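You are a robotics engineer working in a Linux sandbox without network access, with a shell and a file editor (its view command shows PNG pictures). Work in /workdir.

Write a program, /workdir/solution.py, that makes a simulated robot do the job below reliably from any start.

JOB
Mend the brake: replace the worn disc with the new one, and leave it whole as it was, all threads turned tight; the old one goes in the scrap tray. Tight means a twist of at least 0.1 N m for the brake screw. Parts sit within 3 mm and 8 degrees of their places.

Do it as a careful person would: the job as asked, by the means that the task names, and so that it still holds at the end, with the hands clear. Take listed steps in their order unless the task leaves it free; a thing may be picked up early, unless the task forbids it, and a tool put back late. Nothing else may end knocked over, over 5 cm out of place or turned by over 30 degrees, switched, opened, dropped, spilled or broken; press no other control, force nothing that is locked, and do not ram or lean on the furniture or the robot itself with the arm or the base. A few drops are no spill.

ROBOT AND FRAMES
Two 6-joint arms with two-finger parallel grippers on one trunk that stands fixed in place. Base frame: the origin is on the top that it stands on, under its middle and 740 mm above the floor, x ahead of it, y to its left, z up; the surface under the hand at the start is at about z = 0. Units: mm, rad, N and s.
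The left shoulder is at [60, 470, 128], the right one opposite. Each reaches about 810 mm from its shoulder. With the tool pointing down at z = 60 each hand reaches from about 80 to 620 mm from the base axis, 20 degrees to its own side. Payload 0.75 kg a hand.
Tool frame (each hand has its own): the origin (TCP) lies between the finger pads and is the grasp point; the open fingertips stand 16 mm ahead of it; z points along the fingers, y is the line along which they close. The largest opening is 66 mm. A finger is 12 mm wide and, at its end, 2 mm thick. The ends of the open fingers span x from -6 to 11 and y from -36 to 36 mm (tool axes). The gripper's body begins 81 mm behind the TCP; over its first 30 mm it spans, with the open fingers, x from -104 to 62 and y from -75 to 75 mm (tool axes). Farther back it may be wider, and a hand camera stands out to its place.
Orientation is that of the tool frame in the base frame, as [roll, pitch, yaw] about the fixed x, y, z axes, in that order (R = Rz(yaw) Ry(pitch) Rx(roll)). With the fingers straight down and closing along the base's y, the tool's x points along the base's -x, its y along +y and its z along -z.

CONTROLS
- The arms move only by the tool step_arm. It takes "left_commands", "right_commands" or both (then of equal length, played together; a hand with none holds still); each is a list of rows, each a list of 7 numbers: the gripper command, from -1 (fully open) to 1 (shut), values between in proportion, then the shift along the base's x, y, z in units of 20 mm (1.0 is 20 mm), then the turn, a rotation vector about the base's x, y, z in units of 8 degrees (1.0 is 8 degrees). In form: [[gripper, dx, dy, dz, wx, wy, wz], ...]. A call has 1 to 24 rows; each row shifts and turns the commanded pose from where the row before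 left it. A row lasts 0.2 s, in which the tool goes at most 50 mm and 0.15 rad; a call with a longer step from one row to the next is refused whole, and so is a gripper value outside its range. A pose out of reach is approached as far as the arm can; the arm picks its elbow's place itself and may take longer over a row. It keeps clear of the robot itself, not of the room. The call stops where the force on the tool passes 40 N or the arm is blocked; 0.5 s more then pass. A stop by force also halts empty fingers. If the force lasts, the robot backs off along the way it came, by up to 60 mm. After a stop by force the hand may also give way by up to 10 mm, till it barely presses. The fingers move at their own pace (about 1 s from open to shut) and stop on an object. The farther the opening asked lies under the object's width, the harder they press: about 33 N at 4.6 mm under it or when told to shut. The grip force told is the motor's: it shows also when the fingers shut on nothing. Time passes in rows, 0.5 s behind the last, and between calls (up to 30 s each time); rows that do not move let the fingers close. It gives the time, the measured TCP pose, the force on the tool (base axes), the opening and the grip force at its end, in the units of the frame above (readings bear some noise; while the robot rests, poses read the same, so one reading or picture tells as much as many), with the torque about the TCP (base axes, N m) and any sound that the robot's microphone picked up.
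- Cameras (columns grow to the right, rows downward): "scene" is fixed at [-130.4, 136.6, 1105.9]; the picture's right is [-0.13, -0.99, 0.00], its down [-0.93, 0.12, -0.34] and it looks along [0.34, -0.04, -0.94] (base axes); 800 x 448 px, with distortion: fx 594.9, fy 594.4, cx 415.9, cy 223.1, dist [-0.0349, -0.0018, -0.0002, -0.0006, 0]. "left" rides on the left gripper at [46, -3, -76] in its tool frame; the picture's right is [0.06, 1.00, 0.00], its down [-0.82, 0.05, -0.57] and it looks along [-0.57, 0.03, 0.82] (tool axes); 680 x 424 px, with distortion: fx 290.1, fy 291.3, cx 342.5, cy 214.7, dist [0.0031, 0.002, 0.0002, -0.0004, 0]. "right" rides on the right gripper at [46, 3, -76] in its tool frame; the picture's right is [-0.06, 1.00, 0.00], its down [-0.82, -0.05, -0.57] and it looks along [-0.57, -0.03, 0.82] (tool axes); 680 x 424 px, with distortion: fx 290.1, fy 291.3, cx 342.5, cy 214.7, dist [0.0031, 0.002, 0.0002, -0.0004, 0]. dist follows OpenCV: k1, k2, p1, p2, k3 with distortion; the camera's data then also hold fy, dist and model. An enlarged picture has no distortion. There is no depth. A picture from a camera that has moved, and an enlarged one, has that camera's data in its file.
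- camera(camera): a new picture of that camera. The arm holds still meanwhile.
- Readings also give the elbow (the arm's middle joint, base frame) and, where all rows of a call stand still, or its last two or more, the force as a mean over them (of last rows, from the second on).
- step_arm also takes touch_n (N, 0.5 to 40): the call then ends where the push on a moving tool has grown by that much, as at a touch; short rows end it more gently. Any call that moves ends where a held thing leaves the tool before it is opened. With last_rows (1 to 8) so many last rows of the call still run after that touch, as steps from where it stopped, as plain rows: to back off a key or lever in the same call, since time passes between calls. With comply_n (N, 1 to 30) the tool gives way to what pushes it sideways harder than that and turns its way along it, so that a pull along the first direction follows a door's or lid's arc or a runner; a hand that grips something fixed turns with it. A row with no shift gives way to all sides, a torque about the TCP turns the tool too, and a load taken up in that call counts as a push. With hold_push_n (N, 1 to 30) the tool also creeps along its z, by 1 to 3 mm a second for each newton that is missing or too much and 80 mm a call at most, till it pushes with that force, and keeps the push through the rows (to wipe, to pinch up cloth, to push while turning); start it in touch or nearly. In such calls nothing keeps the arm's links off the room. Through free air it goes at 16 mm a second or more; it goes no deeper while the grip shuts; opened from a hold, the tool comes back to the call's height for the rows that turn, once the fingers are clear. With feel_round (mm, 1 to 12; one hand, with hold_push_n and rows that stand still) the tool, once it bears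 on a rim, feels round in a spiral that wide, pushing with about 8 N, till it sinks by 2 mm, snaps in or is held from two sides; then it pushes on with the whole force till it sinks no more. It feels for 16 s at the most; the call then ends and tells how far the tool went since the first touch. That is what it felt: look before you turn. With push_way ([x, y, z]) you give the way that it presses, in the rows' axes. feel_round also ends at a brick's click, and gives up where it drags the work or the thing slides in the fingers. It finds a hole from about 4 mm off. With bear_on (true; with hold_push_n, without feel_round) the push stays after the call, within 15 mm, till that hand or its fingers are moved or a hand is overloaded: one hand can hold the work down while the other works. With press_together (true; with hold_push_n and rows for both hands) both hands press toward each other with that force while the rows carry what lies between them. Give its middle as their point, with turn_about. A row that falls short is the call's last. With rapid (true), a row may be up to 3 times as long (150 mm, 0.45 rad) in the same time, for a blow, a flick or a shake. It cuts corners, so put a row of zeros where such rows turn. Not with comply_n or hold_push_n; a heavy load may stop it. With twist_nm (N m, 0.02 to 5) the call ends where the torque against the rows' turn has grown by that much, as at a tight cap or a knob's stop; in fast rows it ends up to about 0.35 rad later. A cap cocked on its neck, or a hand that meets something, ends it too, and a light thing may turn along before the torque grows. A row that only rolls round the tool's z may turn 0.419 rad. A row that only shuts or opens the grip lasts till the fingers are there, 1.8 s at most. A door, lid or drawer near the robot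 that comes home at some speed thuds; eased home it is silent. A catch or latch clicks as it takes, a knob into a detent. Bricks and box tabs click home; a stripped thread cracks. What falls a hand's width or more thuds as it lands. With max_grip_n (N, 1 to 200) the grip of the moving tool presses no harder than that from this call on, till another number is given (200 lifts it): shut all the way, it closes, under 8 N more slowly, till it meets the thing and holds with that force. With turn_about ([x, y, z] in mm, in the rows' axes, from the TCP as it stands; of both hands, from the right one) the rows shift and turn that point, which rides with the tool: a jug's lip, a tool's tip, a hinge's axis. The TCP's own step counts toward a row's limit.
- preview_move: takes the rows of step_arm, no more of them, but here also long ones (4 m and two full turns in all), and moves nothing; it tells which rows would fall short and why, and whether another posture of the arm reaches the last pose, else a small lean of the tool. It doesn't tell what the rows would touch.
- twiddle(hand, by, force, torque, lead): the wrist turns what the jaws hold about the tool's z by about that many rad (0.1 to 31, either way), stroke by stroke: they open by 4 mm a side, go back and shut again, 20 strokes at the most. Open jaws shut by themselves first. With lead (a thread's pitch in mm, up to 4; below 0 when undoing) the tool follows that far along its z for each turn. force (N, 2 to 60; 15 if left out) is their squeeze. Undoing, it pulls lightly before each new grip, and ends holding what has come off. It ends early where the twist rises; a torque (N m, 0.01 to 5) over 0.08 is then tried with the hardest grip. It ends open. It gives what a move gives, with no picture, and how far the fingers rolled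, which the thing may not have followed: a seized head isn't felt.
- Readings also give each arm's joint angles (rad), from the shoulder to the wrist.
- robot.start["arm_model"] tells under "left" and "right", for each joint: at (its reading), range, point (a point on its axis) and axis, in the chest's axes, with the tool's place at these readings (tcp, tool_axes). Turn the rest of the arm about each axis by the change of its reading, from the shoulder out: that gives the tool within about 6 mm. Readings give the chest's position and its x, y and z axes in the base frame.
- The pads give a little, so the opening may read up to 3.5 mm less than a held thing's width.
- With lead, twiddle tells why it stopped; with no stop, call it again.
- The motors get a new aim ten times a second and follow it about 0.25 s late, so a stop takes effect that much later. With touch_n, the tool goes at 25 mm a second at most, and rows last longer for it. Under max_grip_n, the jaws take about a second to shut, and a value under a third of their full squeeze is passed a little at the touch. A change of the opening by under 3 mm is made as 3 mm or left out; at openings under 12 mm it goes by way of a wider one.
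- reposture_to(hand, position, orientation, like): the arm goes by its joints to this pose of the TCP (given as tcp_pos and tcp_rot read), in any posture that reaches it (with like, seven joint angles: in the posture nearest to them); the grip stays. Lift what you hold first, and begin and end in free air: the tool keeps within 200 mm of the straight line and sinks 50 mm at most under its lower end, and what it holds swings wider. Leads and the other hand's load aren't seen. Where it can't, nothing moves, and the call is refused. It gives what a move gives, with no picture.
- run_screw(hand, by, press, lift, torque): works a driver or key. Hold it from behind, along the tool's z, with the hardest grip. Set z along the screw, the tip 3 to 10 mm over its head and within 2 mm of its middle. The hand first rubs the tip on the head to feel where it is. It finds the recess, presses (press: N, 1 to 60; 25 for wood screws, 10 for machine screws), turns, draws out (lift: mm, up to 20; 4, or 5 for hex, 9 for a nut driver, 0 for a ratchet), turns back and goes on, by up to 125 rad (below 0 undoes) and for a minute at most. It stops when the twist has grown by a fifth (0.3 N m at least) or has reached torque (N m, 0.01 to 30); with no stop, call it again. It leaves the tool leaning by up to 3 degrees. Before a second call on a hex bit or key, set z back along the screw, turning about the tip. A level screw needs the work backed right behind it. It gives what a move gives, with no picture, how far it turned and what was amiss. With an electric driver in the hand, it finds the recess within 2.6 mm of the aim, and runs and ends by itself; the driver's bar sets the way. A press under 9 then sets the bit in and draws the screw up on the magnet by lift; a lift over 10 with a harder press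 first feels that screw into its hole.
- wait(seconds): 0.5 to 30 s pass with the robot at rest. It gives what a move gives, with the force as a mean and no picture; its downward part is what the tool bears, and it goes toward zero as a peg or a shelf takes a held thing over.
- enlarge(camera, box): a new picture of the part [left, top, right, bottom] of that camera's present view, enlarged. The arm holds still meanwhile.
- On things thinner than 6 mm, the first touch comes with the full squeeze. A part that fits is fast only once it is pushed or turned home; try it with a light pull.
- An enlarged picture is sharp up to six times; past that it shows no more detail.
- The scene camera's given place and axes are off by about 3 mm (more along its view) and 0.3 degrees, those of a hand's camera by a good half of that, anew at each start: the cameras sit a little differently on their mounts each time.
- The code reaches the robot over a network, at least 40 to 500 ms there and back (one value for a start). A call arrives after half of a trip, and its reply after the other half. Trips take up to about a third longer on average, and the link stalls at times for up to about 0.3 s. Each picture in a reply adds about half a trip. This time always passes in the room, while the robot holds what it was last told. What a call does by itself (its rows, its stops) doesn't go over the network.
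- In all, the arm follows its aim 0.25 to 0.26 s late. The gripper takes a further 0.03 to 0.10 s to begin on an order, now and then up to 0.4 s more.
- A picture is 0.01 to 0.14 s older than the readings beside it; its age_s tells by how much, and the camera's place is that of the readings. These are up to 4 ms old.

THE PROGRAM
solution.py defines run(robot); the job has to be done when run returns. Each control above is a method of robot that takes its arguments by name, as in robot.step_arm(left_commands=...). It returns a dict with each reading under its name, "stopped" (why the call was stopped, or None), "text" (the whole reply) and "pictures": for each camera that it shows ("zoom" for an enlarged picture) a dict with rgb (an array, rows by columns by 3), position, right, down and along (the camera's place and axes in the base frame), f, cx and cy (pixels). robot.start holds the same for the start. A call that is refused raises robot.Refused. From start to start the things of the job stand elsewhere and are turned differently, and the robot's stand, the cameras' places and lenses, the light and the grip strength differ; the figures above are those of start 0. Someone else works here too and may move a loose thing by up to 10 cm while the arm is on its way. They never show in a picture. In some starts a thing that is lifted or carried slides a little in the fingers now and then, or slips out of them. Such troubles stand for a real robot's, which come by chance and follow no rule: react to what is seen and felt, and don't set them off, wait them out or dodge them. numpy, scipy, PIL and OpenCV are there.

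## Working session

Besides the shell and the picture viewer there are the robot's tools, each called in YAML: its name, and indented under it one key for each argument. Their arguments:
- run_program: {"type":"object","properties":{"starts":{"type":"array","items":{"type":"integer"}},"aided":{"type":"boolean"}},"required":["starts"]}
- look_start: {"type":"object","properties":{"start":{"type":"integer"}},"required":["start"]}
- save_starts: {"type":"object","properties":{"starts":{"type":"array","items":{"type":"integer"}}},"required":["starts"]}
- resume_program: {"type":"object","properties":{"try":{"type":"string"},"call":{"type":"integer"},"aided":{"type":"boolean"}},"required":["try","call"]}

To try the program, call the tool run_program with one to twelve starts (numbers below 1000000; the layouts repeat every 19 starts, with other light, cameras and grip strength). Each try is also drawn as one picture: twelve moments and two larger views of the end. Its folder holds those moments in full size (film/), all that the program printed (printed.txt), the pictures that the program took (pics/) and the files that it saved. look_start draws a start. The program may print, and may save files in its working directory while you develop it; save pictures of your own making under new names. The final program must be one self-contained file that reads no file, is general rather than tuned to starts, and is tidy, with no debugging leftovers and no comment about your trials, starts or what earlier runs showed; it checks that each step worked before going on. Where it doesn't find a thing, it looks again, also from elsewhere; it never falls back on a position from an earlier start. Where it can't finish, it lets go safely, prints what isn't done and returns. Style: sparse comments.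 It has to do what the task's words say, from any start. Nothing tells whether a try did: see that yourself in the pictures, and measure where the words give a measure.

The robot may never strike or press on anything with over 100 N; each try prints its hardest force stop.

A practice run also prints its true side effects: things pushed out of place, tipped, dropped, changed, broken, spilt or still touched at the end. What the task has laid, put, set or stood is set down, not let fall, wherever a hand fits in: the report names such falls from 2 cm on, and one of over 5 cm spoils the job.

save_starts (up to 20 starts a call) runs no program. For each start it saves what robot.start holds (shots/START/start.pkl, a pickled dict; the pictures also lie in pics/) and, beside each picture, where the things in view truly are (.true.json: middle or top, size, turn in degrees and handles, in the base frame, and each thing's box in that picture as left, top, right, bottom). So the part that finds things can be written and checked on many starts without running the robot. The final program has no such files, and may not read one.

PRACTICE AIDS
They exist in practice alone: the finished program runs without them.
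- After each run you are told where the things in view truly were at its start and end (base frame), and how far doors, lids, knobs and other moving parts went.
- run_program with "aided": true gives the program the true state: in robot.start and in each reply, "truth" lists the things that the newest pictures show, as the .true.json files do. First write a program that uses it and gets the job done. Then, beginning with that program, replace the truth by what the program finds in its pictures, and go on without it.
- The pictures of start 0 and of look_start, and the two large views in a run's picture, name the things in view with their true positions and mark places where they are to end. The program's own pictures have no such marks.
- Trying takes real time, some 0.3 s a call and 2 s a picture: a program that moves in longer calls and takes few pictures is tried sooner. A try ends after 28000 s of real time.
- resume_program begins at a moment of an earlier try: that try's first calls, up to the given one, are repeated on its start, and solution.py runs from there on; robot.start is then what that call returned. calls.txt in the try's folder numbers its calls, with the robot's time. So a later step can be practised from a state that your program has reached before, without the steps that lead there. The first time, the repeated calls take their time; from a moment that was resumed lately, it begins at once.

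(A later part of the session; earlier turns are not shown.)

```bash
cd /workdir
cat runs/062_start12/log.txt | cut -c1-200 | grep -vE "^  fit|^  driver|^    held" | head -230
```

```text
saved step1 at 31 t 60.8
pick right [  0. -14.] 33.79039052200166 10.0
  gripping [ 0.15 -0.75  0.15] [ 0.78 -0.43 -0.27] [-0.2  0.2  2.6]
  taking [ 0.38 -0.36  0.61] [ 0.14 -0.22  0.2 ] roll -26
      truth ([172.0, 113.0, 96.0], 120.0, 0)
hover tip [-0.38  0.6   6.78] lean 0.4 128.3 [ -0.94 -16.63 -15.78   2.88  -1.15  -1.52]
   touch [-0.2   0.38 -2.19] [-0.4  5.8  1.9]
TURNED tip [-0.06 -0.09 -2.61] F [-1.   1.7 18.5] tw 0.09 q6 2.89 w 24.6 True False 134.1
      truth ([172.0, 113.0, 97.0], 30.0, 0)
hover tip [ 0.21 -0.55  8.84] lean 0.4 142.2 [ -1.03 -13.2  -13.58   0.83   2.03  -1.26]
   touch [ 0.87 -0.75 -1.4 ] [0.2 2.  3.1]
TURNED tip [ 0.2  -1.73 -2.15] F [-0.9  4.2 15.7] tw 0.07 q6 2.89 w 24.4 True False 147.9
      truth ([172.0, 113.0, 97.0], -58.0, 0)
       unsettled [-0.23 -0.22 -0.51] [-0.02  0.59 -0.01]
hover tip [0.23 0.22 7.32] lean 0.6 157.7 [ -1.02 -14.39 -12.18   0.22   0.95  -0.48]
   touch [ 0.09  0.37 -2.45] [-0.4  3.4  4.8]
TURNED tip [ 0.19  0.2  -2.86] F [ 0.6  1.7 17.8] tw 0.06 q6 2.89 w 24.4 True False 163.5
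      truth ([172.0, 113.0, 98.0], -148.0, 0)
hover tip [-0.16 -0.17  8.13] lean 0.3 169.9 [ -1.07 -14.49 -12.15  -1.88   0.8    0.86]
   touch [ 0.85 -0.15 -2.65] [-1.2  2.9  3.6]
TURNED tip [ 0.5  -0.41 -2.47] F [-1.2  1.5 16.2] tw 0.06 q6 2.88 w 24.4 True False 175.6
      truth ([172.0, 113.0, 99.0], 121.0, 0)
hover tip [-0.3  -0.33  7.45] lean 0.4 180.1 [ -1.07 -14.49 -12.14  -1.92   0.81   0.86]
   touch [ 0.44 -0.38 -2.43] [0.9 0.5 4.4]
TURNED tip [ 0.64 -0.47 -2.75] F [-0.1  3.2 14.3] tw 0.10 q6 2.89 w 24.4 True False 186.2
RISE [0.05 0.05 3.21] 0.74 26 ([172.0, 113.0, 100.0], 32.0, 0) 195.3
      truth ([172.0, 113.0, 100.0], 32.0, 0)
hover tip [-0.07 -0.6   5.89] lean 0.3 205.6 [ -1.05 -12.36 -10.17   0.01   1.16  -1.  ]
   touch [-0.17  0.25 -0.95] [-0.2  3.3  7.9]
TURNED tip [-0.54  0.17 -1.35] F [-1.9  2.6 15.4] tw 0.07 q6 2.88 w 24.4 True False 211.2
      truth ([172.0, 113.0, 100.0], -61.0, 0)
hover tip [-0.6  -0.33  6.44] lean 0.3 215.7 [ -1.05 -12.35 -10.17  -0.01   1.16  -1.  ]
   touch [-0.55  0.94 -1.59] [-1.8  3.2  5.5]
TURNED tip [-0.18  0.3  -2.4 ] F [-1.   1.7 17.2] tw 0.05 q6 2.88 w 24.4 True False 221.7
      truth ([206.0, 55.0, 96.0], 120.0, 0)
hover tip [0.23 0.34 7.7 ] lean 0.6 230.5 [ -1.05 -12.66  -8.52   0.04  -1.04  -1.  ]
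   touch [-0.11  1.04  1.15] [-2.7  4.1 10.8]
TURNED tip [ 0.49 -1.97 -0.75] F [ 1.1 -2.1 17.3] tw 0.09 q6 2.88 w 24.2 True False 236.4
      truth ([206.0, 55.0, 97.0], 32.0, 0)
hover tip [-0.5   0.31  4.66] lean 0.7 241.0 [ -1.05 -12.65  -8.52   0.09  -1.02  -1.  ]
   touch [ 1.39 -1.29 -0.55] [-0.7  3.8  8.1]
TURNED tip [ 0.92 -1.64 -0.87] F [-0.9  2.  16.2] tw 0.07 q6 2.88 w 24.2 True False 246.9
      truth ([206.0, 55.0, 97.0], -58.0, 0)
hover tip [ 0.47 -0.92  5.5 ] lean 0.2 255.1 [ -1.08 -12.62  -9.65  -1.66   1.08   2.32]
   touch [ 1.02 -1.32 -1.15] [-0.1  0.  10.8]
TURNED tip [ 0.27 -2.17 -1.27] F [-2.   3.3 14.6] tw 0.07 q6 2.89 w 24.2 True False 260.8
      truth ([206.0, 55.0, 98.0], -148.0, 0)
hover tip [-1.01  0.08  8.73] lean 0.6 270.1 [ -0.88 -17.21  -9.52  -3.32   0.79   1.47]
   touch [-1.47  1.96  1.55] [-1.5  3.1  8.4]
TURNED tip [0.07 1.39 2.44] F [-0.9  2.7 19.7] tw 0.04 q6 2.88 w 24.2 True False 275.7
      truth ([206.0, 55.0, 99.0], -178.0, 0)
hover tip [-0.08  0.8   5.67] lean 0.7 282.9 [ -0.92 -20.68  -7.39  -2.56  -2.03   2.89]
   touch [ 1.32 -1.16 -0.54] [-2.5  4.8  4.7]
TURNED tip [ 0.69 -1.55 -0.64] F [ 1.4 -3.7 21.7] tw 0.12 q6 2.88 w 24.2 True False 288.6
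RISE [-0.02 -0.01  3.86] 0.84 32 ([206.0, 55.0, 100.0], 121.0, 0) 298.1
      truth ([206.0, 55.0, 100.0], 121.0, 0)
hover tip [-0.39  0.73  8.48] lean 0.5 308.5 [ -0.95 -20.75  -6.34  -3.04  -6.9    2.67]
   touch [-0.44  0.72  1.36] [-2.4  5.8  7.3]
TURNED tip [0.8  0.22 1.25] F [-0.9  1.4 19.4] tw 0.09 q6 2.89 w 24.2 True False 314.1
saved step2 at 193 t 318.6
plan new disc 1.53 right lean 32 cam [ 0.84 -0.07  0.53] [ 289.41 -135.3    12.18]
plan new disc 1.53 right lean 32 cam [ 0.84 -0.07  0.53] [ 289.41 -135.3    12.18]
plan new disc 1.20 right lean 20 cam [ 0.93 -0.08  0.35] [ 174. -170.    8.]
plan new disc 1.20 right lean 20 cam [ 0.93 -0.08  0.35] [ 174. -170.    8.]
take new disc [ 1.08 -0.68 -1.04] [ 0.43 -0.32  0.1 ] [-0.7 -0.2  2.6] 351.0
   gripped 44.7 [ 0.32 -0.42 -0.49] [ 0.65 -0.09  0.01] [-0.52 -1.75  2.59]
   lifted [ 0.95  3.3  -9.75] [ 0.47 -0.15  0.04] [ 0.2 -0.2 -4.7]
   down [ -0.19  -0.91 -10.13] [0.1 0.3 1.6]
   down [-0.04 -0.28 -6.55] [0.8 1.6 2. ]
   down [ 0.09 -0.69 -4.47] [ 0.2 -0.2  8.5]
   down [ 0.09 -0.69 -4.37] [ 1.4  2.7 12.9]
  gripping [-0.06  0.15  1.13] [-0.4  -0.18 -0.08] [-3.2 -4.6  0. ]
  laid [-0.02 -4.    2.06] [-0.35 -0.15  0.18] [-0.4  2.   3. ]
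saved step3 at 267 t 440.7
plan cover 0.06 left lean 0 cam [ 0.6 -0.8  0. ] [187.31  81.95  88.  ]
plan cover 0.06 left lean 0 cam [ 0.6 -0.8  0. ] [214. 378.   8.]
plan cover 0.06 left lean 0 cam [ 0.6 -0.8  0. ] [214. 378.   8.]
take cover [-0.61  0.48  2.04] [-0.68 -0.06  0.01] [-0.2  1.9  1.8] 462.0
   gripped 49.3 [-0.52 -0.06  2.65] [-0.84 -0.03  0.02] [-1.21  4.09  0.61]
   lifted [ 0.36 -0.27 -5.04] [-0.57 -0.19  0.01] [ 0.1 -1.2 -7.7]
   down [ -1.22   1.09 -10.19] [ 1.3  0.6 -0.8]
   down [-2.23  1.49 -6.78] [ 0.7  0.2 -0.3]
   down [-1.45  1.09 -4.17] [ 0.6  0.4 -0.6]
   down [-0.75  1.5  -0.76] [ 0.6 -0.1 -0.5]
   down [-1.36  2.12  2.65] [-1.4 -0.6  5.4]
   down [-1.35  2.14  2.75] [-7.8  4.1 27.1]
saved step4 at 296 t 484.9
plan worn disc 0.00 left lean 0 cam [ 0.64 -0.76  0.  ] [175.2  245.93   8.  ]
take worn disc [ 0.52 -0.49  0.13] [-0.87 -0.22 -0.06] [-0.3  1.2  1.4] 496.3
   gripped 44.7 [ 0.31 -0.08  0.22] [-0.86 -0.14 -0.06] [ 0.59 -0.17  4.29]
   lifted [ 0.34 -2.67 -8.5 ] [-0.91 -0.13  0.03] [-0.8 -0.6 -4. ]
   down [ -1.8    1.58 -10.86] [ 0.1 -0.4  2.4]
   down [-1.22  0.88 -7.55] [ 0.7 -1.4  2. ]
   down [-1.24  1.33 -2.86] [ 1.  -0.1  2.6]
   down [-0.95  0.6   0.67] [-0.5  0.6  9.5]
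   down [-1.06  1.04  0.75] [-1.1  3.8 18.1]
saved step5 at 324 t 529.3
plan new disc 0.94 right lean 20 cam [-0.23 -0.91  0.35] [187.31  81.95  80.  ]
plan new disc 0.94 right lean 20 cam [-0.23 -0.91  0.35] [187.31  81.95  80.  ]
take new disc [-0.55  0.22 -0.02] [-0.29  0.   -0.05] [0.7 0.3 1.3] 549.6
   gripped 44.7 [-0.3   1.47 -0.18] [-0.01 -0.07  0.06] [-0.64 -0.91  3.45]
   lifted [  2.36   4.39 -11.09] [ 0.84 -0.4   0.14] [ 0.4 -0.6 -4.5]
       unsettled [1.69 2.27 1.86] [-0.02 -0.48 -0.42]
       unsettled [-0.97 -0.32 -0.67] [-0.58 -0.35  0.03]
hover [ -1.01  -0.44 -31.67] [-0.87 -0.25  0.03] 576.6 [ -5.58 -19.76 -17.49   2.04   4.78  -6.47]
       lower [-0.76 -0.5  -2.77] [-2.4 -7.3 -0.5]
       lower [-1.14  0.26  0.64] [-2.  -6.1 -0.5]
   sunk [ -1.4    0.5  -23.82] [ 0.03 -0.39  0.19] [-2.  -6.1 -0.5]
hover [ -0.38  -0.44 -11.99] [-0.35 -0.54 -0.44] 583.1 [ -5.53 -18.41 -14.22   1.91   2.19  -5.8 ]
       lower [-0.31 -0.26 -2.  ] [-2.4 -7.2  1.4]
       lower [ 0.21 -0.31 -1.4 ] [-2.8 -6.1  4.5]
       lower [ 0.   -0.46  4.07] [-2.1 -8.1  5.1]
   sunk [-0.01 -0.3  -0.3 ] [ 0.76 -0.79 -0.36] [-2.1 -8.1  5.1]
       lower [-0.01 -0.4  -1.3 ] [-2.1 -6.5  6.5]
       lower [-0.01 -0.4  -1.3 ] [-0.6 -3.7  9. ]
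   seated [-0.01 -0.4  -0.3 ] [ 0.76 -0.79 -0.36] [-0.6 -3.7  9. ]
   left [-0.14 -0.15 -0.19] [-0.07 -0.25  0.22] [('joint', [189.0, 84.0, 52.0], 120.0, 0), ('new d', [189.0, 84.0, 80.0], 121.0, 0), ('press', [213.0, 379.0, 4.0], 164.0, 0), ('green', [213.0, 379.0, 
saved step6 at 382 t 597.5
plan cover 0.06 left lean 0 cam [ 0.99 -0.15  0.  ] [187.31  81.95  88.  ]
plan cover 0.06 left lean 0 cam [ 0.99 -0.15  0.  ] [187.31  81.95  88.  ]
       unsettled [ 0.51 -0.44  1.46] [-0.4  -0.43  0.07]
take cover [-0.82  0.29  0.34] [-0.17 -0.87  0.1 ] [-1.  -1.   1.4] 625.4
   gripped 49.3 [-0.39  0.05  0.46] [-0.3  -0.96  0.05] [-2.24  0.22  3.69]
   lifted [  4.49  -2.74 -10.91] [-0.03 -0.17  0.07] [ 0.4  0.1 -8. ]
hover [  0.27   0.21 -23.65] [ 0.32  0.16 -0.01] 646.0 [ -2.54 -23.1   -7.82  -2.78  -2.1    2.99]
       lower [-0.04  0.21 -3.01] [-1.4  0.  -1.8]
       lower [ 0.06 -0.45  2.19] [-1.   4.9 -4.3]
   sunk [  0.4   -0.68 -14.67] [-0.86 -0.22  0.07] [-1.   4.9 -4.3]
hover [ -0.33   0.47 -10.97] [ 0.24  0.04 -0.1 ] 651.4 [ -2.35 -25.36  -4.99  -1.92  -5.14   3.27]
       lower [-0.16  0.04  0.83] [-0.6  2.8 -1.6]
   sunk [-0.06  0.04 -4.27] [0.09 0.15 0.41] [-0.6  2.8 -1.6]
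       lower [-0.04 -0.06 -1.53] [-1.3  2.1 -0.2]
       lower [-0.04 -0.06 -1.53] [-1.9  5.2  4.4]
       lower [-0.03  0.04 -1.53] [-1.6  4.3  4. ]
   seated [-0.03  0.04 -0.53] [-0.26  0.05  0.41] [-1.6  4.3  4. ]
   left [0.   0.06 0.81] [-0.09  0.02 -0.16] [('joint', [189.0, 84.0, 52.0], 120.0, 0), ('new d', [189.0, 84.0, 80.0], 121.0, 0), ('press', [189.0, 84.0, 88.0], 120.0, 0), ('green', [189.0, 84.0, 102.
saved step7 at 433 t 663.5
pick right [  0. -16.] 33.621813220915 9.790762032520268
  gripping [-0.52  0.46  0.03] [ 1.1  -0.68  0.05] [-0.7 -3.5  6.7]
  taking [ 0.22  0.77 -0.03] [ 0.27 -0.    0.26] roll -30
      truth ([172.0, 113.0, 100.0], -180.0, 0)
hover tip [-0.96  0.59  7.29] lean 0.3 753.9 [  0.84 -19.    -9.42  -2.93   0.32   3.5 ]
   touch [-0.17  1.86 -2.32] [ 0.3 -0.9  9.4]
TURNED tip [ 2.16 -0.06 -3.37] F [ 0.4 -3.   5.5] tw 0.10 q6 1.45 w 24.9 True True 757.6
      truth ([172.0, 113.0, 100.0], 128.0, 0)
hover tip [-0.79 -0.38  8.77] lean 0.3 762.4 [  0.88 -18.83  -7.47  -4.32  -0.05   1.19]
   touch [-0.11 -0.15  1.28] [-0.1  1.2 10.7]
TURNED tip [-0.21 -0.28  0.68] F [ 0.6 -1.9 14.9] tw -0.09 q6 0.30 w 24.9 True False 769.4
      truth ([172.0, 113.0, 99.0], -20.0, 0)
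hover tip [ 0.46 -0.01  6.7 ] lean 0.5 773.9 [  0.69 -18.78  -9.88  -2.39   1.45  -1.81]
   touch [-0.4   0.37 -1.41] [-1.8  4.1  3. ]
TURNED tip [-0.14 -0.43 -2.65] F [ 0.2 -1.7  4.2] tw 0.07 q6 0.06 w 24.9 True True 778.4
      truth ([172.0, 113.0, 99.0], -132.0, 0)
hover tip [-0.67  0.04  7.6 ] lean 0.4 784.3 [  1.04 -16.52  -8.98  -3.64   1.3   -0.19]
   touch [-0.17  0.48  0.36] [-1.5  4.8  9.1]
TURNED tip [-0.67 -0.05  0.16] F [ 0.3 -1.2  1.6] tw 0.12 q6 0.96 w 24.9 True True 790.1
      truth ([206.0, 55.0, 100.0], 87.0, 0)
hover tip [ 0.4  -0.46  7.55] lean 0.3 799.2 [  1.38 -17.2   -5.98  -3.84   1.78   0.34]
   touch [0.69 0.9  1.53] [-1.4  6.1  8. ]
TURNED tip [ 2.28 -4.12 -2.34] F [ 1.6 -5.1 18.9] tw -0.07 q6 -2.89 w 24.9 True False 806.1
      truth ([206.0, 55.0, 99.0], 153.0, 0)
hover tip [ 0.08 -0.52  6.15] lean 0.2 814.1 [  1.49 -17.05  -6.35   0.48   1.33   0.62]
   touch [-0.26  0.09  1.49] [-2.3  5.6 10.2]
TURNED tip [ 0.05 -1.5   0.38] F [-1.8  4.3 13.1] tw -0.03 q6 -2.89 w 24.6 True False 819.8
      truth ([206.0, 55.0, 98.0], -168.0, 0)
hover tip [-0.31 -0.22  6.77] lean 0.4 827.1 [  0.96 -12.83 -20.13   0.68   4.06  -2.33]
   touch [ 0.34 -1.73 -0.77] [-1.2  4.8  5.3]
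TURNED tip [ 0.9  -1.02 -2.7 ] F [ 0.5  1.3 15.8] tw -0.08 q6 -2.89 w 24.6 True False 832.9
      truth ([206.0, 55.0, 97.0], -120.0, 0)
hover tip [-0.47 -0.6   9.87] lean 0.6 841.0 [  0.79 -18.57 -11.12   1.21  -2.75   0.63]
   touch [-0.28 -0.71 -1.05] [-2.5  7.2  3.7]
TURNED tip [ 1.08 -0.6  -2.93] F [-0.2  2.  18. ] tw -0.10 q6 -2.89 w 24.6 True False 846.6
      truth ([206.0, 55.0, 97.0], -30.0, 0)
hover tip [-0.23 -0.85  7.71] lean 0.8 853.1 [  0.89 -18.91  -8.98   1.25  -1.84  -0.81]
   touch [-1.29 -0.22  0.98] [-0.6  3.   8.9]
TURNED tip [ 1.73 -3.1  -2.9 ] F [-2.5  3.  10.5] tw -0.21 q6 -2.88 w 24.6 True False 858.8
      truth ([206.0, 55.0, 96.0], 68.0, 0)
hover tip [0.78 0.28 7.4 ] lean 0.7 866.9 [  0.79 -15.65 -11.85   1.71   2.18  -2.99]
   touch [ 0.26 -1.7  -1.32] [-2.2  4.5  4.3]
TURNED tip [-0.03 -1.61 -1.33] F [ 0.5 -1.4  1.7] tw 0.07 q6 2.79 w 24.6 True True 869.5
      truth ([206.0, 55.0, 96.0], 68.0, 0)
hover tip [-0.87  0.42  9.32] lean 0.5 876.0 [  0.61 -17.83 -12.43  -0.73   1.24  -0.31]
   touch [-1.12  0.51  0.8 ] [-1.8  0.1 11.1]
TURNED tip [-1.47  1.19 -2.09] F [-1.8  3.4 11.4] tw -0.16 q6 0.30 w 24.6 True False 884.7
      truth ([206.0, 55.0, 96.0], 68.0, 0)
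       unsettled [ 0.8   1.94 -0.62] [-0.15  0.21  0.03]
hover tip [-0.8  -1.94  6.72] lean 0.3 893.0 [  0.53 -18.61 -12.03  -0.95   1.24   0.03]
   touch [ 0.58 -2.28 -1.3 ] [-0.6  2.2  7.4]
TURNED tip [-0.57 -2.43 -1.32] F [-1.2  2.6 -2.9] tw 0.06 q6 2.50 w 24.6 True True 896.1
      truth ([206.0, 55.0, 96.0], 68.0, 0)
hover tip [0.14 0.3  7.29] lean 0.5 900.7 [  0.27 -18.63 -11.21   1.95   1.52  -3.3 ]
   touch [-1.3   2.64  0.76] [-1.1  3.   7.4]
TURNED tip [-1.62  0.21 -2.13] F [-1.5  3.4 15.4] tw -0.18 q6 0.30 w 24.6 True False 908.2
      truth ([206.0, 55.0, 96.0], 68.0, 0)
hover tip [ 0.44 -0.43  6.98] lean 0.4 911.2 [  0.27 -18.64 -11.21   2.     1.51  -3.3 ]
   touch [0.03 0.32 0.75] [-1.5  1.9  8.2]
TURNED tip [ 5.44 -0.38 -3.14] F [ 0.8 -1.3  1.6] tw 0.08 q6 -2.74 w 23.8 True True 917.5
      truth ([206.0, 55.0, 96.0], -21.0, 0)
hover tip [-0.25  0.13  5.61] lean 0.8 926.8 [  0.43 -18.59 -11.82   1.     0.84   0.53]
   touch [-0.58 -1.36 -2.36] [-2.4  4.6  0.4]
TURNED tip [-1.25 -1.42 -2.23] F [-0.1  3.  -3.1] tw 0.08 q6 2.38 w 23.8 True True 930.9
RISE [ 0.04  0.13 -0.33] 0.74 28 ([206.0, 55.0, 96.0], -21.0, 0) 938.6
RISE [-0.03  0.07  1.76] 0.81 29 ([172.0, 113.0, 99.0], 117.0, 0) 941.9
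      truth ([172.0, 113.0, 99.0], 117.0, 0)
  gripping [-0.4   0.05  0.66] [-0.18 -0.28 -0.52] [-0.5 -0.8  2.4]
  taking [ 0.63 -0.67  1.3 ] [ 0.08 -0.58  0.71] roll -24
hover tip [-0.17 -0.7   8.11] lean 0.1 1043.7 [  1.46 -16.18  -6.33  -0.79  -3.34   5.76]
   touch [ 0.23 -0.87  0.15] [-2.1  4.3  7.1]
TURNED tip [-0.53  0.47 -0.46] F [-0.4  1.5  0.8] tw 0.09 q6 -0.03 w 24.2 True True 1048.5
      truth ([172.0, 113.0, 98.0], -52.0, 0)
hover tip [-0.39  0.79  6.75] lean 0.2 1053.6 [  1.45 -14.25 -10.77  -1.09  -1.56   1.42]
   touch [-0.16  1.24  0.66] [-0.6  6.   8.6]
TURNED tip [ 0.47 -0.69 -0.85] F [ 2.2 -3.2 15.6] tw -0.09 q6 0.30 w 24.0 True False 1060.6
      truth ([172.0, 113.0, 98.0], 151.0, 0)
hover tip [ 0.64 -0.3   9.27] lean 0.5 1064.8 [  1.35 -12.08 -11.38  -1.01  -0.97  -0.48]
   touch [ 0.24 -1.17  0.92] [-1.2  3.7  9.5]
TURNED tip [ 1.14 -2.94 -1.13] F [-0.8  0.3 17.9] tw -0.07 q6 -2.88 w 24.0 True False 1070.5
      truth ([172.0, 113.0, 97.0], -128.0, 0)
hover tip [-0.84  0.26  5.13] lean 0.6 1078.6 [  0.94 -19.34  -9.25  -2.27  -1.58  -5.  ]
   touch [-0.22  0.61  0.81] [-2.4  5.3  7.9]
TURNED tip [-0.41  0.28 -1.  ] F [-0.6  0.8 15.3] tw -0.09 q6 -2.88 w 23.8 True False 1084.3
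      truth ([172.0, 113.0, 96.0], -39.0, 0)
hover tip [-0.05 -0.51  9.35] lean 0.5 1090.0 [  0.51 -19.32  -7.8   -2.28  -2.05  -8.6 ]
   touch [-0.38 -1.13  0.46] [-1.  -0.4 11. ]
TURNED tip [ 2.38 -3.46 -1.25] F [-1.3  0.2  9.1] tw -1.01 q6 -2.86 w 25.7 True False 1096.4
      truth ([172.0, 113.0, 96.0], 78.0, 0)
hover tip [1.26 0.71 8.56] lean 0.5 1105.5 [  0.78 -18.21  -9.9   -0.08  -1.02  -2.96]
   touch [-0.33 -0.33 -0.06] [-1.   0.6 11.2]
TURNED tip [-0.57  0.03 -0.26] F [ 0.7  1.3 -0.8] tw 0.09 q6 2.55 w 25.5 True True 1108.5
      truth ([172.0, 113.0, 96.0], 78.0, 0)
```

View /workdir/runs/062_start12/film.png

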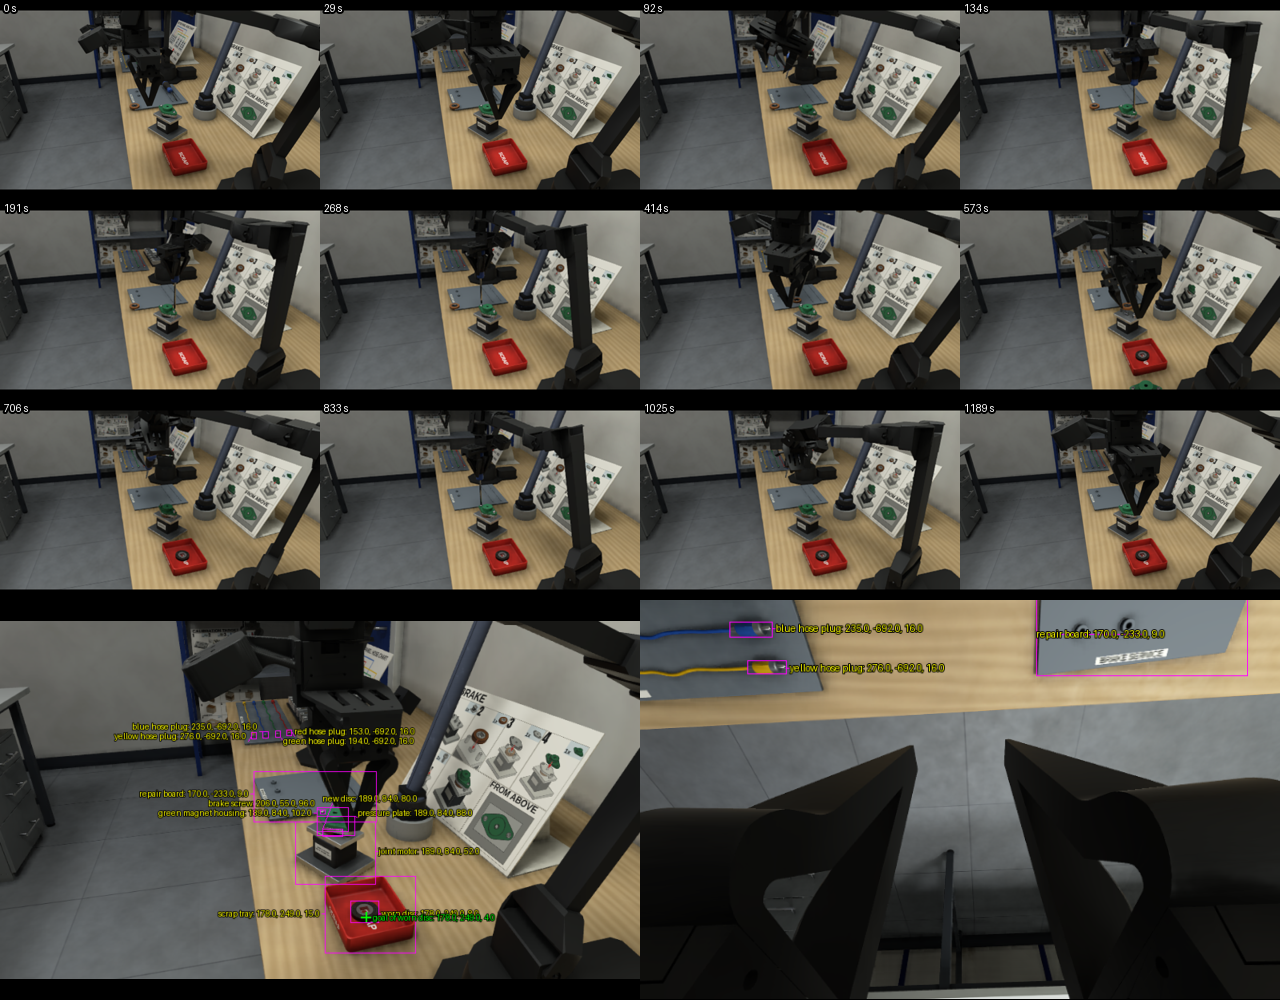

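```bash
cd /workdir; cat runs/062_start9/log.txt | cut -c1-220 | grep -vE "^    held|^ +(File|step|~|\^|self\.|arm|raise|return)" | head -250
```

```text
  fit motor 0.83 408 [166.74 -10.57  91.63] [ 5.3  -3.55  1.63] [ 0.29 -0.21 85.69]
  fit motor 0.83 451 [177.48  -3.42  88.64] [ 7.05  9.97 -1.36] [ 1.42 -1.66  0.98]
  fit motor 0.75 433 [183.2  -22.77  84.26] [12.77 -9.38 -5.74] [-4.23  0.18  7.25]
  fit motor 0.83 409 [167.13 -11.18  91.36] [ 5.79 -4.11  1.36] [ 0.2  -0.1  85.53]
  fit driver 0.93 156 [212.04 297.6   28.63] [7.13 0.37 4.63] [2.55 3.51 9.11]
  fit new disc 1.00 204 [ 86.04 194.8   10.89] [ 3.59 -1.32  0.89] [ 0.47  0.15 -8.03]
  fit tray 0.63 404 [ 111.14 -217.89   37.7 ] [-10.01  34.58  12.7 ] [ -0.79   1.19 140.37]
saved step1 at 20 t 32.3
pick left [0. 0.] 35.0 10.0
  driver 0.97 106 1 [-111.58   -1.18   80.      2.7     0.23   72.98] roll 6 w 65.9 43.1
  driver 0.98 130 1 [-114.92   -0.69   36.49   -0.48   -0.42   40.41] roll 5 w 35.0 45.0
  gripping [-0.06  0.48  0.2 ] [-0.76 -0.33  0.03] [ 0.6 -0.3  3.2]
  driver 0.97 138 1 [-115.43   -0.79    4.67   -0.98   -0.15    8.1 ] roll -0 w 25.8 55.5
  driver 0.97 137 1 [-115.38   -0.84    4.81   -0.92   -0.14    7.97] roll 0 w 25.8 65.4
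  driver 0.94 62 7 [-20.38  -6.94 254.47 -18.41  -3.11 140.05] roll -2 w 50.0 75.1
  driver 0.96 82 7 [  3.6   -3.82 216.24   3.59  -2.21 101.75] roll 0 w 50.0 77.2
  driver 0.90 195 7 [  5.12   1.72 162.6    4.06   0.54  48.12] roll 2 w 42.0 80.2
  driver 0.89 235 7 [  5.63   1.23 135.52   4.21  -0.23  21.04] roll -1 w 42.0 83.1
  taking [0.27 0.18 1.04] [ 0.06 -0.19  0.11] roll -10
  driver 0.97 71 5 [  3.59  -0.06 130.51   4.02  -0.33  16.01] roll 1 w 22.4 87.9
  driver 0.98 159 3 [  4.35   0.16 130.9    4.    -0.22  16.4 ] roll 1 w 22.4 109.6
  fit motor 0.83 367 [169.67 -11.06  91.4 ] [-0.76  2.33  1.4 ] [ 0.44 -0.27  0.13]
  driver 0.98 114 1 [  4.66   0.24 130.52   4.17  -0.13  16.02] roll -1 w 22.4 112.0
  fit motor 0.87 502 [171.35 -12.98  90.25] [0.92 0.4  0.25] [-0.1  -0.25  0.07]
      truth ([192.0, 13.0, 96.0], -129.0, 0)
hover tip [0.82 0.27 7.82] lean 0.9 115.3 [ -0.85 -20.67  -9.18   1.39  -2.55  -1.43]
   touch [ 0.28 -0.26 -0.6 ] [-1.6 -6.8  5.6]
TURNED tip [ 2.57  3.98 -1.3 ] F [-2.5 -7.1 13.6] tw 0.02 q6 -2.88 w 22.4 True False 121.2
  driver 0.98 108 1 [  1.44   0.5  130.87   3.55  -0.23  16.39] roll 0 w 22.4 126.0
  fit motor 0.84 490 [170.04 -14.03  89.72] [-0.4  -0.64 -0.28] [-0.14  0.26  0.22]
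      truth ([192.0, 13.0, 97.0], 155.0, 0)
hover tip [-0.13  0.73  6.25] lean 1.3 127.5 [ -0.77 -22.54  -8.72   0.75  -2.06  -1.86]
   touch [ 0.62  1.58 -0.51] [-0.6 -2.5  6.4]
TURNED tip [ 2.36  2.22 -1.23] F [ 0.4  1.4 17.6] tw 0.07 q6 -2.89 w 22.4 True False 133.3
  driver 0.98 108 1 [  0.1    0.37 130.9    3.32  -0.25  16.45] roll -0 w 22.4 138.0
  fit motor 0.86 487 [170.95 -13.36  89.7 ] [ 0.51  0.02 -0.3 ] [-0.06  0.11  0.34]
      truth ([192.0, 13.0, 97.0], 65.0, 0)
hover tip [0.45 0.22 6.55] lean 1.7 138.0 [ -0.77 -22.54  -8.73   0.76  -2.09  -1.86]
   touch [ 0.43  1.48 -0.77] [-1.1 -4.5  4.3]
TURNED tip [ 1.6  1.2 -1.3] F [-1.2 -4.1 15.2] tw 0.05 q6 -2.88 w 22.4 True False 144.3
  driver 0.97 105 1 [ -0.64   0.33 129.43   3.61  -0.21  15.02] roll 0 w 22.4 149.1
  fit motor 0.87 496 [170.09 -13.41  89.9 ] [-0.34 -0.02 -0.1 ] [-0.03 -0.04 -0.25]
      truth ([192.0, 13.0, 98.0], -25.0, 0)
hover tip [ 1.01 -0.15  7.55] lean 1.0 153.3 [ -0.53 -20.05 -13.84   2.35   4.56   0.57]
   touch [-0.62 -1.08  1.02] [-2.1 -8.8  2.2]
TURNED tip [ 3.47  2.84 -1.91] F [ 0.8  3.9 18.9] tw 0.04 q6 -2.89 w 22.5 True False 159.2
  driver 0.93 100 1 [ -2.29  -0.23 129.34   3.39  -0.22  14.98] roll -0 w 22.5 163.9
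  fit motor 0.88 519 [170.29 -12.86  89.98] [-0.15  0.53 -0.02] [ 0.07 -0.03  0.06]
      truth ([192.0, 13.0, 99.0], 153.0, 0)
hover tip [-0.11  0.5   8.76] lean 1.1 167.2 [ -0.45 -20.32  -8.31   0.6    1.23   0.12]
   touch [ 0.9   1.39 -1.87] [ 1.9  4.4 11.2]
TURNED tip [ 1.49  0.92 -2.05] F [ 0.6 -0.7 10.6] tw 0.01 q6 -2.89 w 22.5 True False 173.0
  fit motor 0.79 680 [172.78 -17.08  86.91] [ 2.34 -3.7  -3.09] [-0.14  0.21 -0.45]
RISE [ 0.03 -0.    3.75] 0.68 28 ([192.0, 13.0, 99.0], 64.0, 0) 184.5
  driver 0.95 145 3 [ -2.72  -0.34 129.05   3.34  -0.25  14.71] roll -0 w 22.5 191.4
  fit motor 0.84 375 [168.56  -9.89  92.12] [-1.88  3.5   2.12] [ 0.38 -0.46  0.07]
  driver 0.97 104 1 [ -2.79  -0.24 128.49   3.51  -0.19  14.17] roll -0 w 22.5 193.6
  fit motor 0.87 494 [169.69 -14.88  89.9 ] [-0.75 -1.49 -0.1 ] [-0.17  0.23  0.02]
      truth ([192.0, 13.0, 99.0], 64.0, 0)
hover tip [ 0.45 -0.29  9.18] lean 1.2 195.9 [ -0.54 -26.57  -0.49   0.89  -3.8    3.73]
   touch [ 0.41 -1.03 -0.15] [-0.6 -3.3  7.5]
TURNED tip [-0.39 -1.18  0.07] F [-0.7 -2.8 14.7] tw 0.03 q6 -2.89 w 22.5 True False 201.8
  driver 0.96 104 1 [ -3.06  -0.25 128.19   3.54  -0.18  13.88] roll 0 w 22.5 207.6
  fit motor 0.86 496 [171.2  -12.76  89.9 ] [ 0.77  0.63 -0.1 ] [-0.08 -0.01  0.56]
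      truth ([192.0, 13.0, 100.0], 34.0, 0)
hover tip [ 0.04 -0.84 10.3 ] lean 1.4 207.6 [ -0.54 -26.57  -0.5    0.91  -3.84   3.73]
   touch [-0.24 -1.06 -0.03] [-1.9 -8.3  3.2]
TURNED tip [-0.55 -0.85 -0.05] F [ 1.7  6.5 23.9] tw 0.08 q6 -2.89 w 22.5 True False 213.9
  driver 0.96 160 3 [ -2.81  -0.3  129.16   3.19  -0.22  14.82] roll 1 w 22.5 222.6
  fit motor 0.83 505 [170.55 -16.47  88.15] [ 0.12 -3.08 -1.85] [ 0.01  0.13 -0.69]
  driver 0.97 77 1 [ -3.48  -0.34 127.81   3.66  -0.1   13.53] roll -1 w 22.5 224.9
  fit motor 0.90 748 [170.52 -13.51  90.33] [ 0.09 -0.13  0.33] [-0.04 -0.08 -0.01]
      truth ([149.0, -40.0, 96.0], -129.0, 0)
hover tip [0.29 0.14 9.04] lean 4.2 226.3 [ -0.4  -24.16  -5.29   2.27  -2.68   3.57]
   touch [ 0.32  1.3  -2.65] [-0.9 -6.   1.6]
TURNED tip [ 1.08  0.89 -2.7 ] F [ 0.7 -1.  16.8] tw 0.07 q6 -2.88 w 22.5 True False 232.2
  driver 0.96 79 1 [ -2.95  -0.25 128.67   3.31  -0.12  14.34] roll 0 w 22.5 236.9
  fit motor 0.89 736 [170.16 -13.64  89.86] [-0.27 -0.25 -0.14] [-0.01  0.04  0.39]
      truth ([149.0, -40.0, 97.0], 154.0, 0)
hover tip [ 0.71 -0.27  6.77] lean 4.4 239.3 [ -0.47 -23.95  -6.63   2.03  -1.51   4.  ]
   touch [ 0.3  -1.79 -0.48] [-0.9 -4.1  5.5]
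TURNED tip [ 0.98  1.19 -2.89] F [ 1.   2.2 12. ] tw 0.12 q6 -2.89 w 22.5 True False 245.2
  driver 0.97 72 1 [ -4.26  -0.45 128.     3.55  -0.13  13.77] roll 0 w 22.5 249.9
  fit motor 0.90 742 [170.4  -13.01  89.88] [-0.04  0.38 -0.12] [ 0.01 -0.08  0.12]
      truth ([149.0, -40.0, 97.0], -31.0, 0)
hover tip [0.21 0.41 7.16] lean 4.7 252.3 [ -0.36 -23.34  -9.06  -0.05  -0.95   2.8 ]
   touch [ 0.01  0.9  -2.54] [-0.6 -2.7  4.2]
TURNED tip [ 0.62  0.82 -2.47] F [ 1.   1.3 14.4] tw 0.08 q6 -2.88 w 22.5 True False 258.2
  driver 0.98 85 1 [ -3.42  -0.28 127.59   3.61  -0.1   13.31] roll -0 w 22.5 262.9
  fit motor 0.91 753 [169.9  -14.49  90.06] [-0.54 -1.1   0.06] [-0.02  0.18 -0.07]
      truth ([149.0, -40.0, 98.0], -116.0, 0)
hover tip [-0.18 -0.57  8.33] lean 4.9 268.0 [ -0.66 -22.7   -7.48   1.76  -0.84  -0.45]
   touch [ 0.44 -0.89 -0.62] [-1.  -4.1  4. ]
TURNED tip [ 1.9   2.09 -3.22] F [ 2.9  6.6 17.1] tw 0.10 q6 -2.89 w 22.5 True False 273.8
  driver 0.96 71 1 [ -4.35  -0.4  128.59   3.27  -0.13  14.34] roll 0 w 22.5 278.5
  fit motor 0.90 739 [171.15 -12.61  89.98] [ 0.72  0.78 -0.02] [-0.   -0.11 -0.08]
      truth ([149.0, -40.0, 98.0], 62.0, 0)
hover tip [ 1.09 -0.03  6.72] lean 4.9 282.7 [ -0.96 -22.51  -7.76   3.37  -1.57  -2.12]
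   touch [-0.08  1.48 -2.55] [-0.2  0.6  3.7]
TURNED tip [ 0.75  0.88 -3.08] F [ 0.4  1.2 14.5] tw 0.09 q6 -2.89 w 22.5 True False 288.6
  fit motor 0.82 714 [173.35 -13.8   87.94] [ 2.91 -0.41 -2.06] [-0.17 -0.02 -0.31]
RISE [0.04 0.04 2.36] 0.81 30 ([149.0, -40.0, 99.0], -27.0, 0) 298.6
  driver 0.96 159 3 [ -3.05  -0.3  129.24   2.88  -0.23  14.89] roll 2 w 22.5 304.9
  fit motor 0.85 510 [167.96 -12.96  92.6 ] [-2.47  0.43  2.6 ] [ 0.16 -0.07  0.09]
  driver 0.96 73 1 [ -3.48  -0.31 128.56   3.14  -0.14  14.25] roll -1 w 22.5 307.2
  fit motor 0.87 733 [170.44 -13.71  89.58] [ 0.01 -0.32 -0.42] [0.   0.06 0.05]
      truth ([149.0, -40.0, 99.0], -27.0, 0)
hover tip [-0.15  0.38  8.78] lean 4.1 308.6 [ -1.35 -21.21  -5.85   3.68  -1.68  -2.48]
   touch [ 0.13  0.9  -1.49] [-1.2 -5.5  1.9]
TURNED tip [ 0.61  0.51 -1.81] F [ 2.5  6.1 22.9] tw 0.06 q6 -2.89 w 22.5 True False 314.5
  driver 0.97 87 1 [ -3.88  -0.26 127.38   3.44  -0.1   13.11] roll -1 w 22.5 319.2
  fit motor 0.90 752 [169.85 -13.47  89.98] [-0.58 -0.09 -0.02] [-0.07 -0.02  0.36]
      truth ([149.0, -40.0, 100.0], -120.0, 0)
hover tip [ 0.19 -0.73  5.47] lean 4.5 322.4 [ -0.79 -20.55  -8.94   3.05  -0.83  -1.97]
   touch [ 0.21  1.41 -1.73] [1.1 0.6 5.8]
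TURNED tip [ 0.83  0.47 -2.7 ] F [ 2.   2.6 15.2] tw 0.08 q6 -2.89 w 22.5 True False 328.3
  driver 0.96 78 1 [ -3.89  -0.25 127.77   3.27  -0.11  13.5 ] roll -0 w 22.5 332.9
  fit motor 0.90 735 [170.4  -11.95  89.89] [-0.03  1.43 -0.11] [ 0.27 -0.08 -0.02]
      truth ([150.0, -40.0, 100.0], 149.0, 0)
hover tip [0.19 0.67 7.53] lean 4.7 337.2 [ -1.01 -20.52  -6.55   2.99   1.32   2.09]
   touch [ 0.28  0.65 -2.16] [-0.7 -3.5  4.1]
TURNED tip [ 1.75  0.1  -3.23] F [ 2.  4. 18.] tw 0.11 q6 -2.89 w 22.5 True False 343.4
  driver 0.97 72 1 [ -4.15  -0.23 128.77   2.91  -0.15  14.49] roll 1 w 22.5 348.0
  fit motor 0.90 753 [170.62 -15.1   89.95] [ 0.19 -1.71 -0.05] [-0.19  0.11 -0.15]
      truth ([150.0, -40.0, 100.0], 59.0, 0)
hover tip [-0.49  0.48  6.66] lean 5.2 351.6 [ -1.05 -18.38  -8.75   3.21   4.56   1.1 ]
   touch [-0.38  0.57 -2.06] [-2.3 -4.2  2.9]
TURNED tip [ 0.07  0.19 -3.2 ] F [ 2.9  4.3 18. ] tw 0.09 q6 -2.89 w 22.5 True False 357.5
  fit motor 0.80 711 [173.9  -13.69  88.28] [ 3.47 -0.3  -1.72] [-0.19 -0.01 -0.36]
RISE [ 0.08 -0.12  3.03] 0.76 29 ([150.0, -40.0, 100.0], -31.0, 0) 368.2
  driver 0.95 158 3 [ -3.53  -0.24 129.14   2.63  -0.22  14.81] roll 1 w 22.5 374.7
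  fit motor 0.87 523 [167.57 -12.78  92.35] [-2.86  0.61  2.35] [ 0.17 -0.02  0.17]
  driver 0.99 72 1 [ -5.33  -0.43 128.52   2.89  -0.13  14.31] roll -1 w 22.5 377.0
  fit motor 0.88 738 [170.19 -13.41  89.71] [-0.25 -0.03 -0.29] [ 0.05  0.03 -0.08]
      truth ([150.0, -40.0, 100.0], -31.0, 0)
hover tip [-0.25  0.83  8.74] lean 4.1 380.3 [ -1.31 -18.49 -10.71   3.59   2.23   1.19]
   touch [-0.27  0.51 -1.35] [-1.  -6.7  3.9]
TURNED tip [ 0.11 -0.54 -2.42] F [ 2.3  4.4 19.2] tw 0.07 q6 -2.89 w 22.5 True False 386.1
  driver 0.97 93 1 [ -3.92  -0.22 127.38   3.18  -0.11  13.1 ] roll 0 w 22.5 390.8
  fit motor 0.90 754 [170.27 -13.19  89.99] [-0.17  0.19 -0.01] [0.03 0.   0.35]
      truth ([149.0, -40.0, 100.0], -119.0, 0)
hover tip [-0.31  0.73  6.62] lean 4.6 392.2 [ -1.42 -17.46 -10.51   3.19   2.66   0.58]
   touch [ 0.44  1.4  -2.29] [-0.7 -5.3  3.3]
TURNED tip [ 8.34  2.87 -4.24] F [ 1.   0.1 13.8] tw 1.07 q6 -2.85 w 25.9 True False 398.1
  driver 0.98 47 5 [-14.14  -2.57 122.51  -1.4    0.03   8.75] roll 34 w 25.5 403.0
  fit motor 0.91 766 [170.14 -13.83  90.06] [-0.29 -0.44  0.06] [-0.1  -0.01  1.13]
      truth ([149.0, -40.0, 100.0], -84.0, 0)
hover tip [-0.2  -0.25  7.02] lean 4.5 405.4 [ -1.68 -20.82  -9.78   3.1    0.85   0.7 ]
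   touch [-0.74  1.36 -2.75] [-1.6 -4.6  2.1]
TURNED tip [24.29  4.24 -9.7 ] F [11.4 16.5  9.1] tw 2.01 q6 -2.83 w 33.6 False False 411.3
  driver 0.93 66 7 [ -4.93  -8.43 126.13  -5.34  -1.73  11.83] roll -10 w 26.0 416.6
  fit motor 0.11 88 [171.29 -10.83  89.99] [ 0.86  2.56 -0.01] [-0.01  0.    0.01]
  fit motor 0.11 91 [170.53 -11.03  90.2 ] [0.1  2.36 0.2 ] [ 0.22 -0.01 -0.99]
  fit motor 0.26 205 [142.64 -11.2   70.51] [-27.8    2.19 -19.49] [  2.48   4.73 -10.83]
TROUBLE undoing the screws the motor is not where it was 416.6
Traceback (most recent call last):
<run_path>.Failed: the motor is not where it was
  fit motor 0.80 358 [118.25   3.87  90.83] [ 6.35 -3.66  0.83] [  0.12  -0.58 170.62]
  fit motor 0.85 439 [120.49   4.07  90.21] [0.49 1.58 0.21] [-0.02  0.17  0.07]
  driver 0.96 73 1 [ -5.59  -8.17 128.5   -7.06  -1.39  14.21] roll 6 w 25.8 448.6
  driver 0.96 80 1 [-112.1     2.32   77.41    2.35    1.35   74.21] roll 1 w 47.6 455.3
  driver 0.91 90 1 [-115.49    0.69   38.29   -0.99    0.68   37.64] roll -0 w 37.7 457.1
       unsettled [-0.   -0.52  0.7 ] [-0.14 -0.35  0.15]
  gripping [-0.   -0.52  0.7 ] [-0.14 -0.35  0.15] [ 0.4 -1.2 -2.6]
  driver 0.93 143 1 [-115.25   -1.14    9.22   -0.76    0.03    8.3 ] roll 11 w 29.4 467.5
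  driver 0.95 132 1 [-115.14   -1.12    9.18   -0.65    0.07    8.11] roll 4 w 26.0 482.3
  driver 0.89 58 7 [-24.18  -6.38 262.42 -21.23  -4.37 147.97] roll 1 w 49.6 491.9
  driver 0.82 73 7 [  5.58  -0.89 216.4    3.97  -0.1  101.91] roll -2 w 49.6 495.0
  driver 0.86 187 7 [  4.3    0.94 161.28   3.41   0.63  46.79] roll -2 w 41.6 498.0
  driver 0.82 210 7 [  4.52  -1.56 135.16   3.17  -1.18  20.67] roll 1 w 41.6 503.0
  taking [ 0.04 -0.43  0.02] [-0.33 -0.63 -0.89] roll 35
  driver 0.97 78 5 [  5.39   0.91 129.64   4.11   0.35  15.15] roll -1 w 25.6 506.0
  fit motor 0.89 280 [126.33   1.41  88.01] [ 6.33 -1.07 -1.99] [ 0.01  0.7  -1.9 ]
RISE [-0.11 -0.13  4.29] 0.91 41 ([144.0, -23.0, 100.0], -4.0, 0) 520.4
  driver 0.91 186 3 [  6.8    1.24 130.43   3.95   0.42  15.97] roll -1 w 25.6 532.9
  fit motor 0.84 522 [117.16   3.01  91.3 ] [-2.83  0.52  1.3 ] [ 0.16 -0.64  0.8 ]
  driver 0.95 82 1 [  5.4    1.01 131.6    3.73   0.42  17.11] roll -1 w 25.6 535.3
  fit motor 0.86 656 [120.34   2.51  90.07] [0.35 0.03 0.07] [-0.03  0.03  0.06]
      truth ([144.0, -23.0, 100.0], -4.0, 0)
hover tip [-0.4   0.2   7.14] lean 6.1 536.8 [  1.31 -20.64 -12.42   7.98  -0.85   4.19]
   touch [-0.57  0.56 -0.62] [-0.1 -3.4  5.8]
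TURNED tip [ 3.87  7.38 -4.53] F [ 1.1  5.6 13.2] tw 0.49 q6 -2.87 w 26.0 True False 542.7
saved step2 at 309 t 547.4
plan new disc 0.33 left lean 16 cam [-0.94  0.19  0.28] [ 86.04 194.8   10.89]
  driver 0.98 80 5 [ -3.01   0.95 128.2    1.24  -0.64  13.79] roll -22 w 25.8 558.2
  driver 0.95 72 1 [-108.97   -1.46   77.18    5.51   -0.82   75.6 ] roll 2 w 48.0 565.3
  driver 0.99 69 1 [-113.78    0.95   39.37    0.64    0.86   34.96] roll 3 w 37.9 568.1
  gripping [-0.27 -0.64  0.46] [ 0.22 -0.53  0.29] [ 2.9 -1.4 -0.8]
  driver 0.93 132 1 [-115.58    0.15    1.81   -1.31   -0.14    9.06] roll -3 w 25.6 574.8
  laid [-0.39  2.23  1.03] [0.4  0.08 0.08] [-0.1  0.8  5.8]
  driver 0.96 118 1 [-115.27   -8.85   47.52   -1.09   -3.94   54.57] roll 8 w 35.6 604.3
saved step3 at 343 t 610.9
plan cover 0.98 right lean 24 cam [-0.75  0.52  0.41] [119.99   2.48  88.  ]
plan cover 1.79 right lean 24 cam [-0.75  0.52  0.41] [ 168. -120.    8.]
plan cover 1.79 right lean 24 cam [-0.75  0.52  0.41] [ 168. -120.    8.]
  fit motor 0.92 583 [119.4    2.1   90.08] [-0.59 -0.38  0.08] [ 0.06  0.01 -0.45]
  fit motor 0.80 630 [120.5    1.88  90.09] [ 0.51 -0.6   0.09] [ 0.13  0.1  -0.31]
take cover [-0.5  -1.61 -0.69] [-0.02  0.36  0.04] [ 0.1 -1.7  1.4] 639.6
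   gripped 49.4 [-0.06 -1.08 -0.27] [0.17 0.26 0.01] [-0.25 -1.4   4.45]
   lifted [ 0.16  0.97 -4.2 ] [ 0.7  -0.11  0.24] [-0.5  2.9 -7.4]
  fit cover 0.57 137 [118.98   4.74 130.34] [0.34 1.44 0.72] [ 0.53 -7.34  3.02]
  fit cover 0.96 226 [117.77   4.97 128.82] [-0.87  1.67 -0.8 ] [  3.63 -16.06   2.7 ]
   down [  0.97  -2.49 -13.43] [-1.  -1.8 -0.8]
   down [  0.71  -3.49 -11.35] [-0.6 -0.2  0.9]
   down [ 0.24 -3.5  -9.46] [-0.3  1.5  0.4]
   down [ 0.06 -3.61 -6.86] [-0.4 -0.6  0.8]
   down [ 0.29 -3.3  -4.36] [0.7 0.4 0.1]
   down [ 0.11 -3.5  -1.57] [-0.3  1.   0.8]
   down [-0.16 -3.71  0.62] [-0.6 -0.2  0.7]
   down [ 0.09 -2.79  3.42] [-0.9 -0.2 -0.2]
   down [-0.32 -3.62  5.21] [-1.7  0.4  0.4]
TROUBLE taking the cover off the cover was not set down 663.9
Traceback (most recent call last):
<run_path>.Failed: the cover was not set down
   down [ -0.04  -2.8  -12.05] [ 0.1 -0.8  0.4]
   down [ 0.24 -2.35 -9.37] [0.5 1.4 1. ]
   down [-0.03 -2.44 -6.77] [-0.8  0.7  0.1]
   down [-0.31 -2.54 -4.08] [0.5 0.5 0. ]
   down [-0.15 -1.88 -0.77] [0.1 1.2 0.3]
   down [-0.43 -2.14  1.03] [0.2 0.3 0.6]
   down [-0.09 -2.86  4.19] [ 0.3  1.6 -0.2]
   down [-0.21 -2.32  6.89] [-0.6  0.3  0.4]
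   down [-0.28 -2.56  8.17] [-0.6 -1.7  3.6]
  fit motor 0.64 283 [110.14   9.95  94.98] [20.15  7.47  4.98] [   0.04   -0.54 -179.98]
saved step4 at 391 t 688.5
plan worn disc inf
TROUBLE putting the worn disc in the scrap tray the worn disc is out of reach 688.5
Traceback (most recent call last):
<run_path>.Failed: the worn disc is out of reach
   down [ -1.39  -1.49 -10.32] [1.2 0.4 0.2]
   down [-0.98 -0.61 -6.54] [ 0.  -0.6 -0.1]
   down [-1.37 -1.06 -4.34] [ 0.6 -0.2  0.1]
   down [-1.05 -0.61 -0.32] [0.1 0.5 0.5]
   down [-1.79 -0.95  2.95] [ 1.1  0.2 -0.5]
   down [-1.35 -0.85  5.93] [0.7 0.8 0.6]
   down [-1.39 -1.1   8.43] [-0.7  0.9  4.9]
   down [-1.39 -1.1   8.43] [-0.1 -2.8 10.7]
  fit cover 0.90 181 [ 169.13 -118.16   -4.37] [-0.28  0.78 -3.94] [0.69 0.25 0.17]
  fit motor 0.64 280 [110.52   9.66  94.76] [20.52  7.18  4.76] [-0.37 -0.05  0.15]
  fit tray 0.63 393 [ 120.14 -231.41   32.43] [-1.02 21.09  7.43] [ -0.26   0.31 141.43]
plan worn disc 0.73 right lean 24 cam [-0.8   0.44  0.41] [ 132.97 -246.94    8.  ]
  fit motor 0.69 459 [119.58   3.    89.23] [-0.42  0.52 -0.77] [0.17 0.   0.51]
  fit motor 0.59 396 [120.53   2.06  90.22] [ 0.54 -0.42  0.22] [ 0.06  0.07 -0.13]
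  fit motor 0.59 400 [120.53   2.11  90.38] [ 0.53 -0.37  0.38] [ 0.12  0.23 -0.14]
  fit motor 0.60 405 [120.56   2.11  90.43] [ 0.57 -0.38  0.43] [ 0.14  0.21 -0.12]
TROUBLE putting the worn disc in the scrap tray the motor is not where it was 738.2
Traceback (most recent call last):
<run_path>.Failed: the motor is not where it was
```

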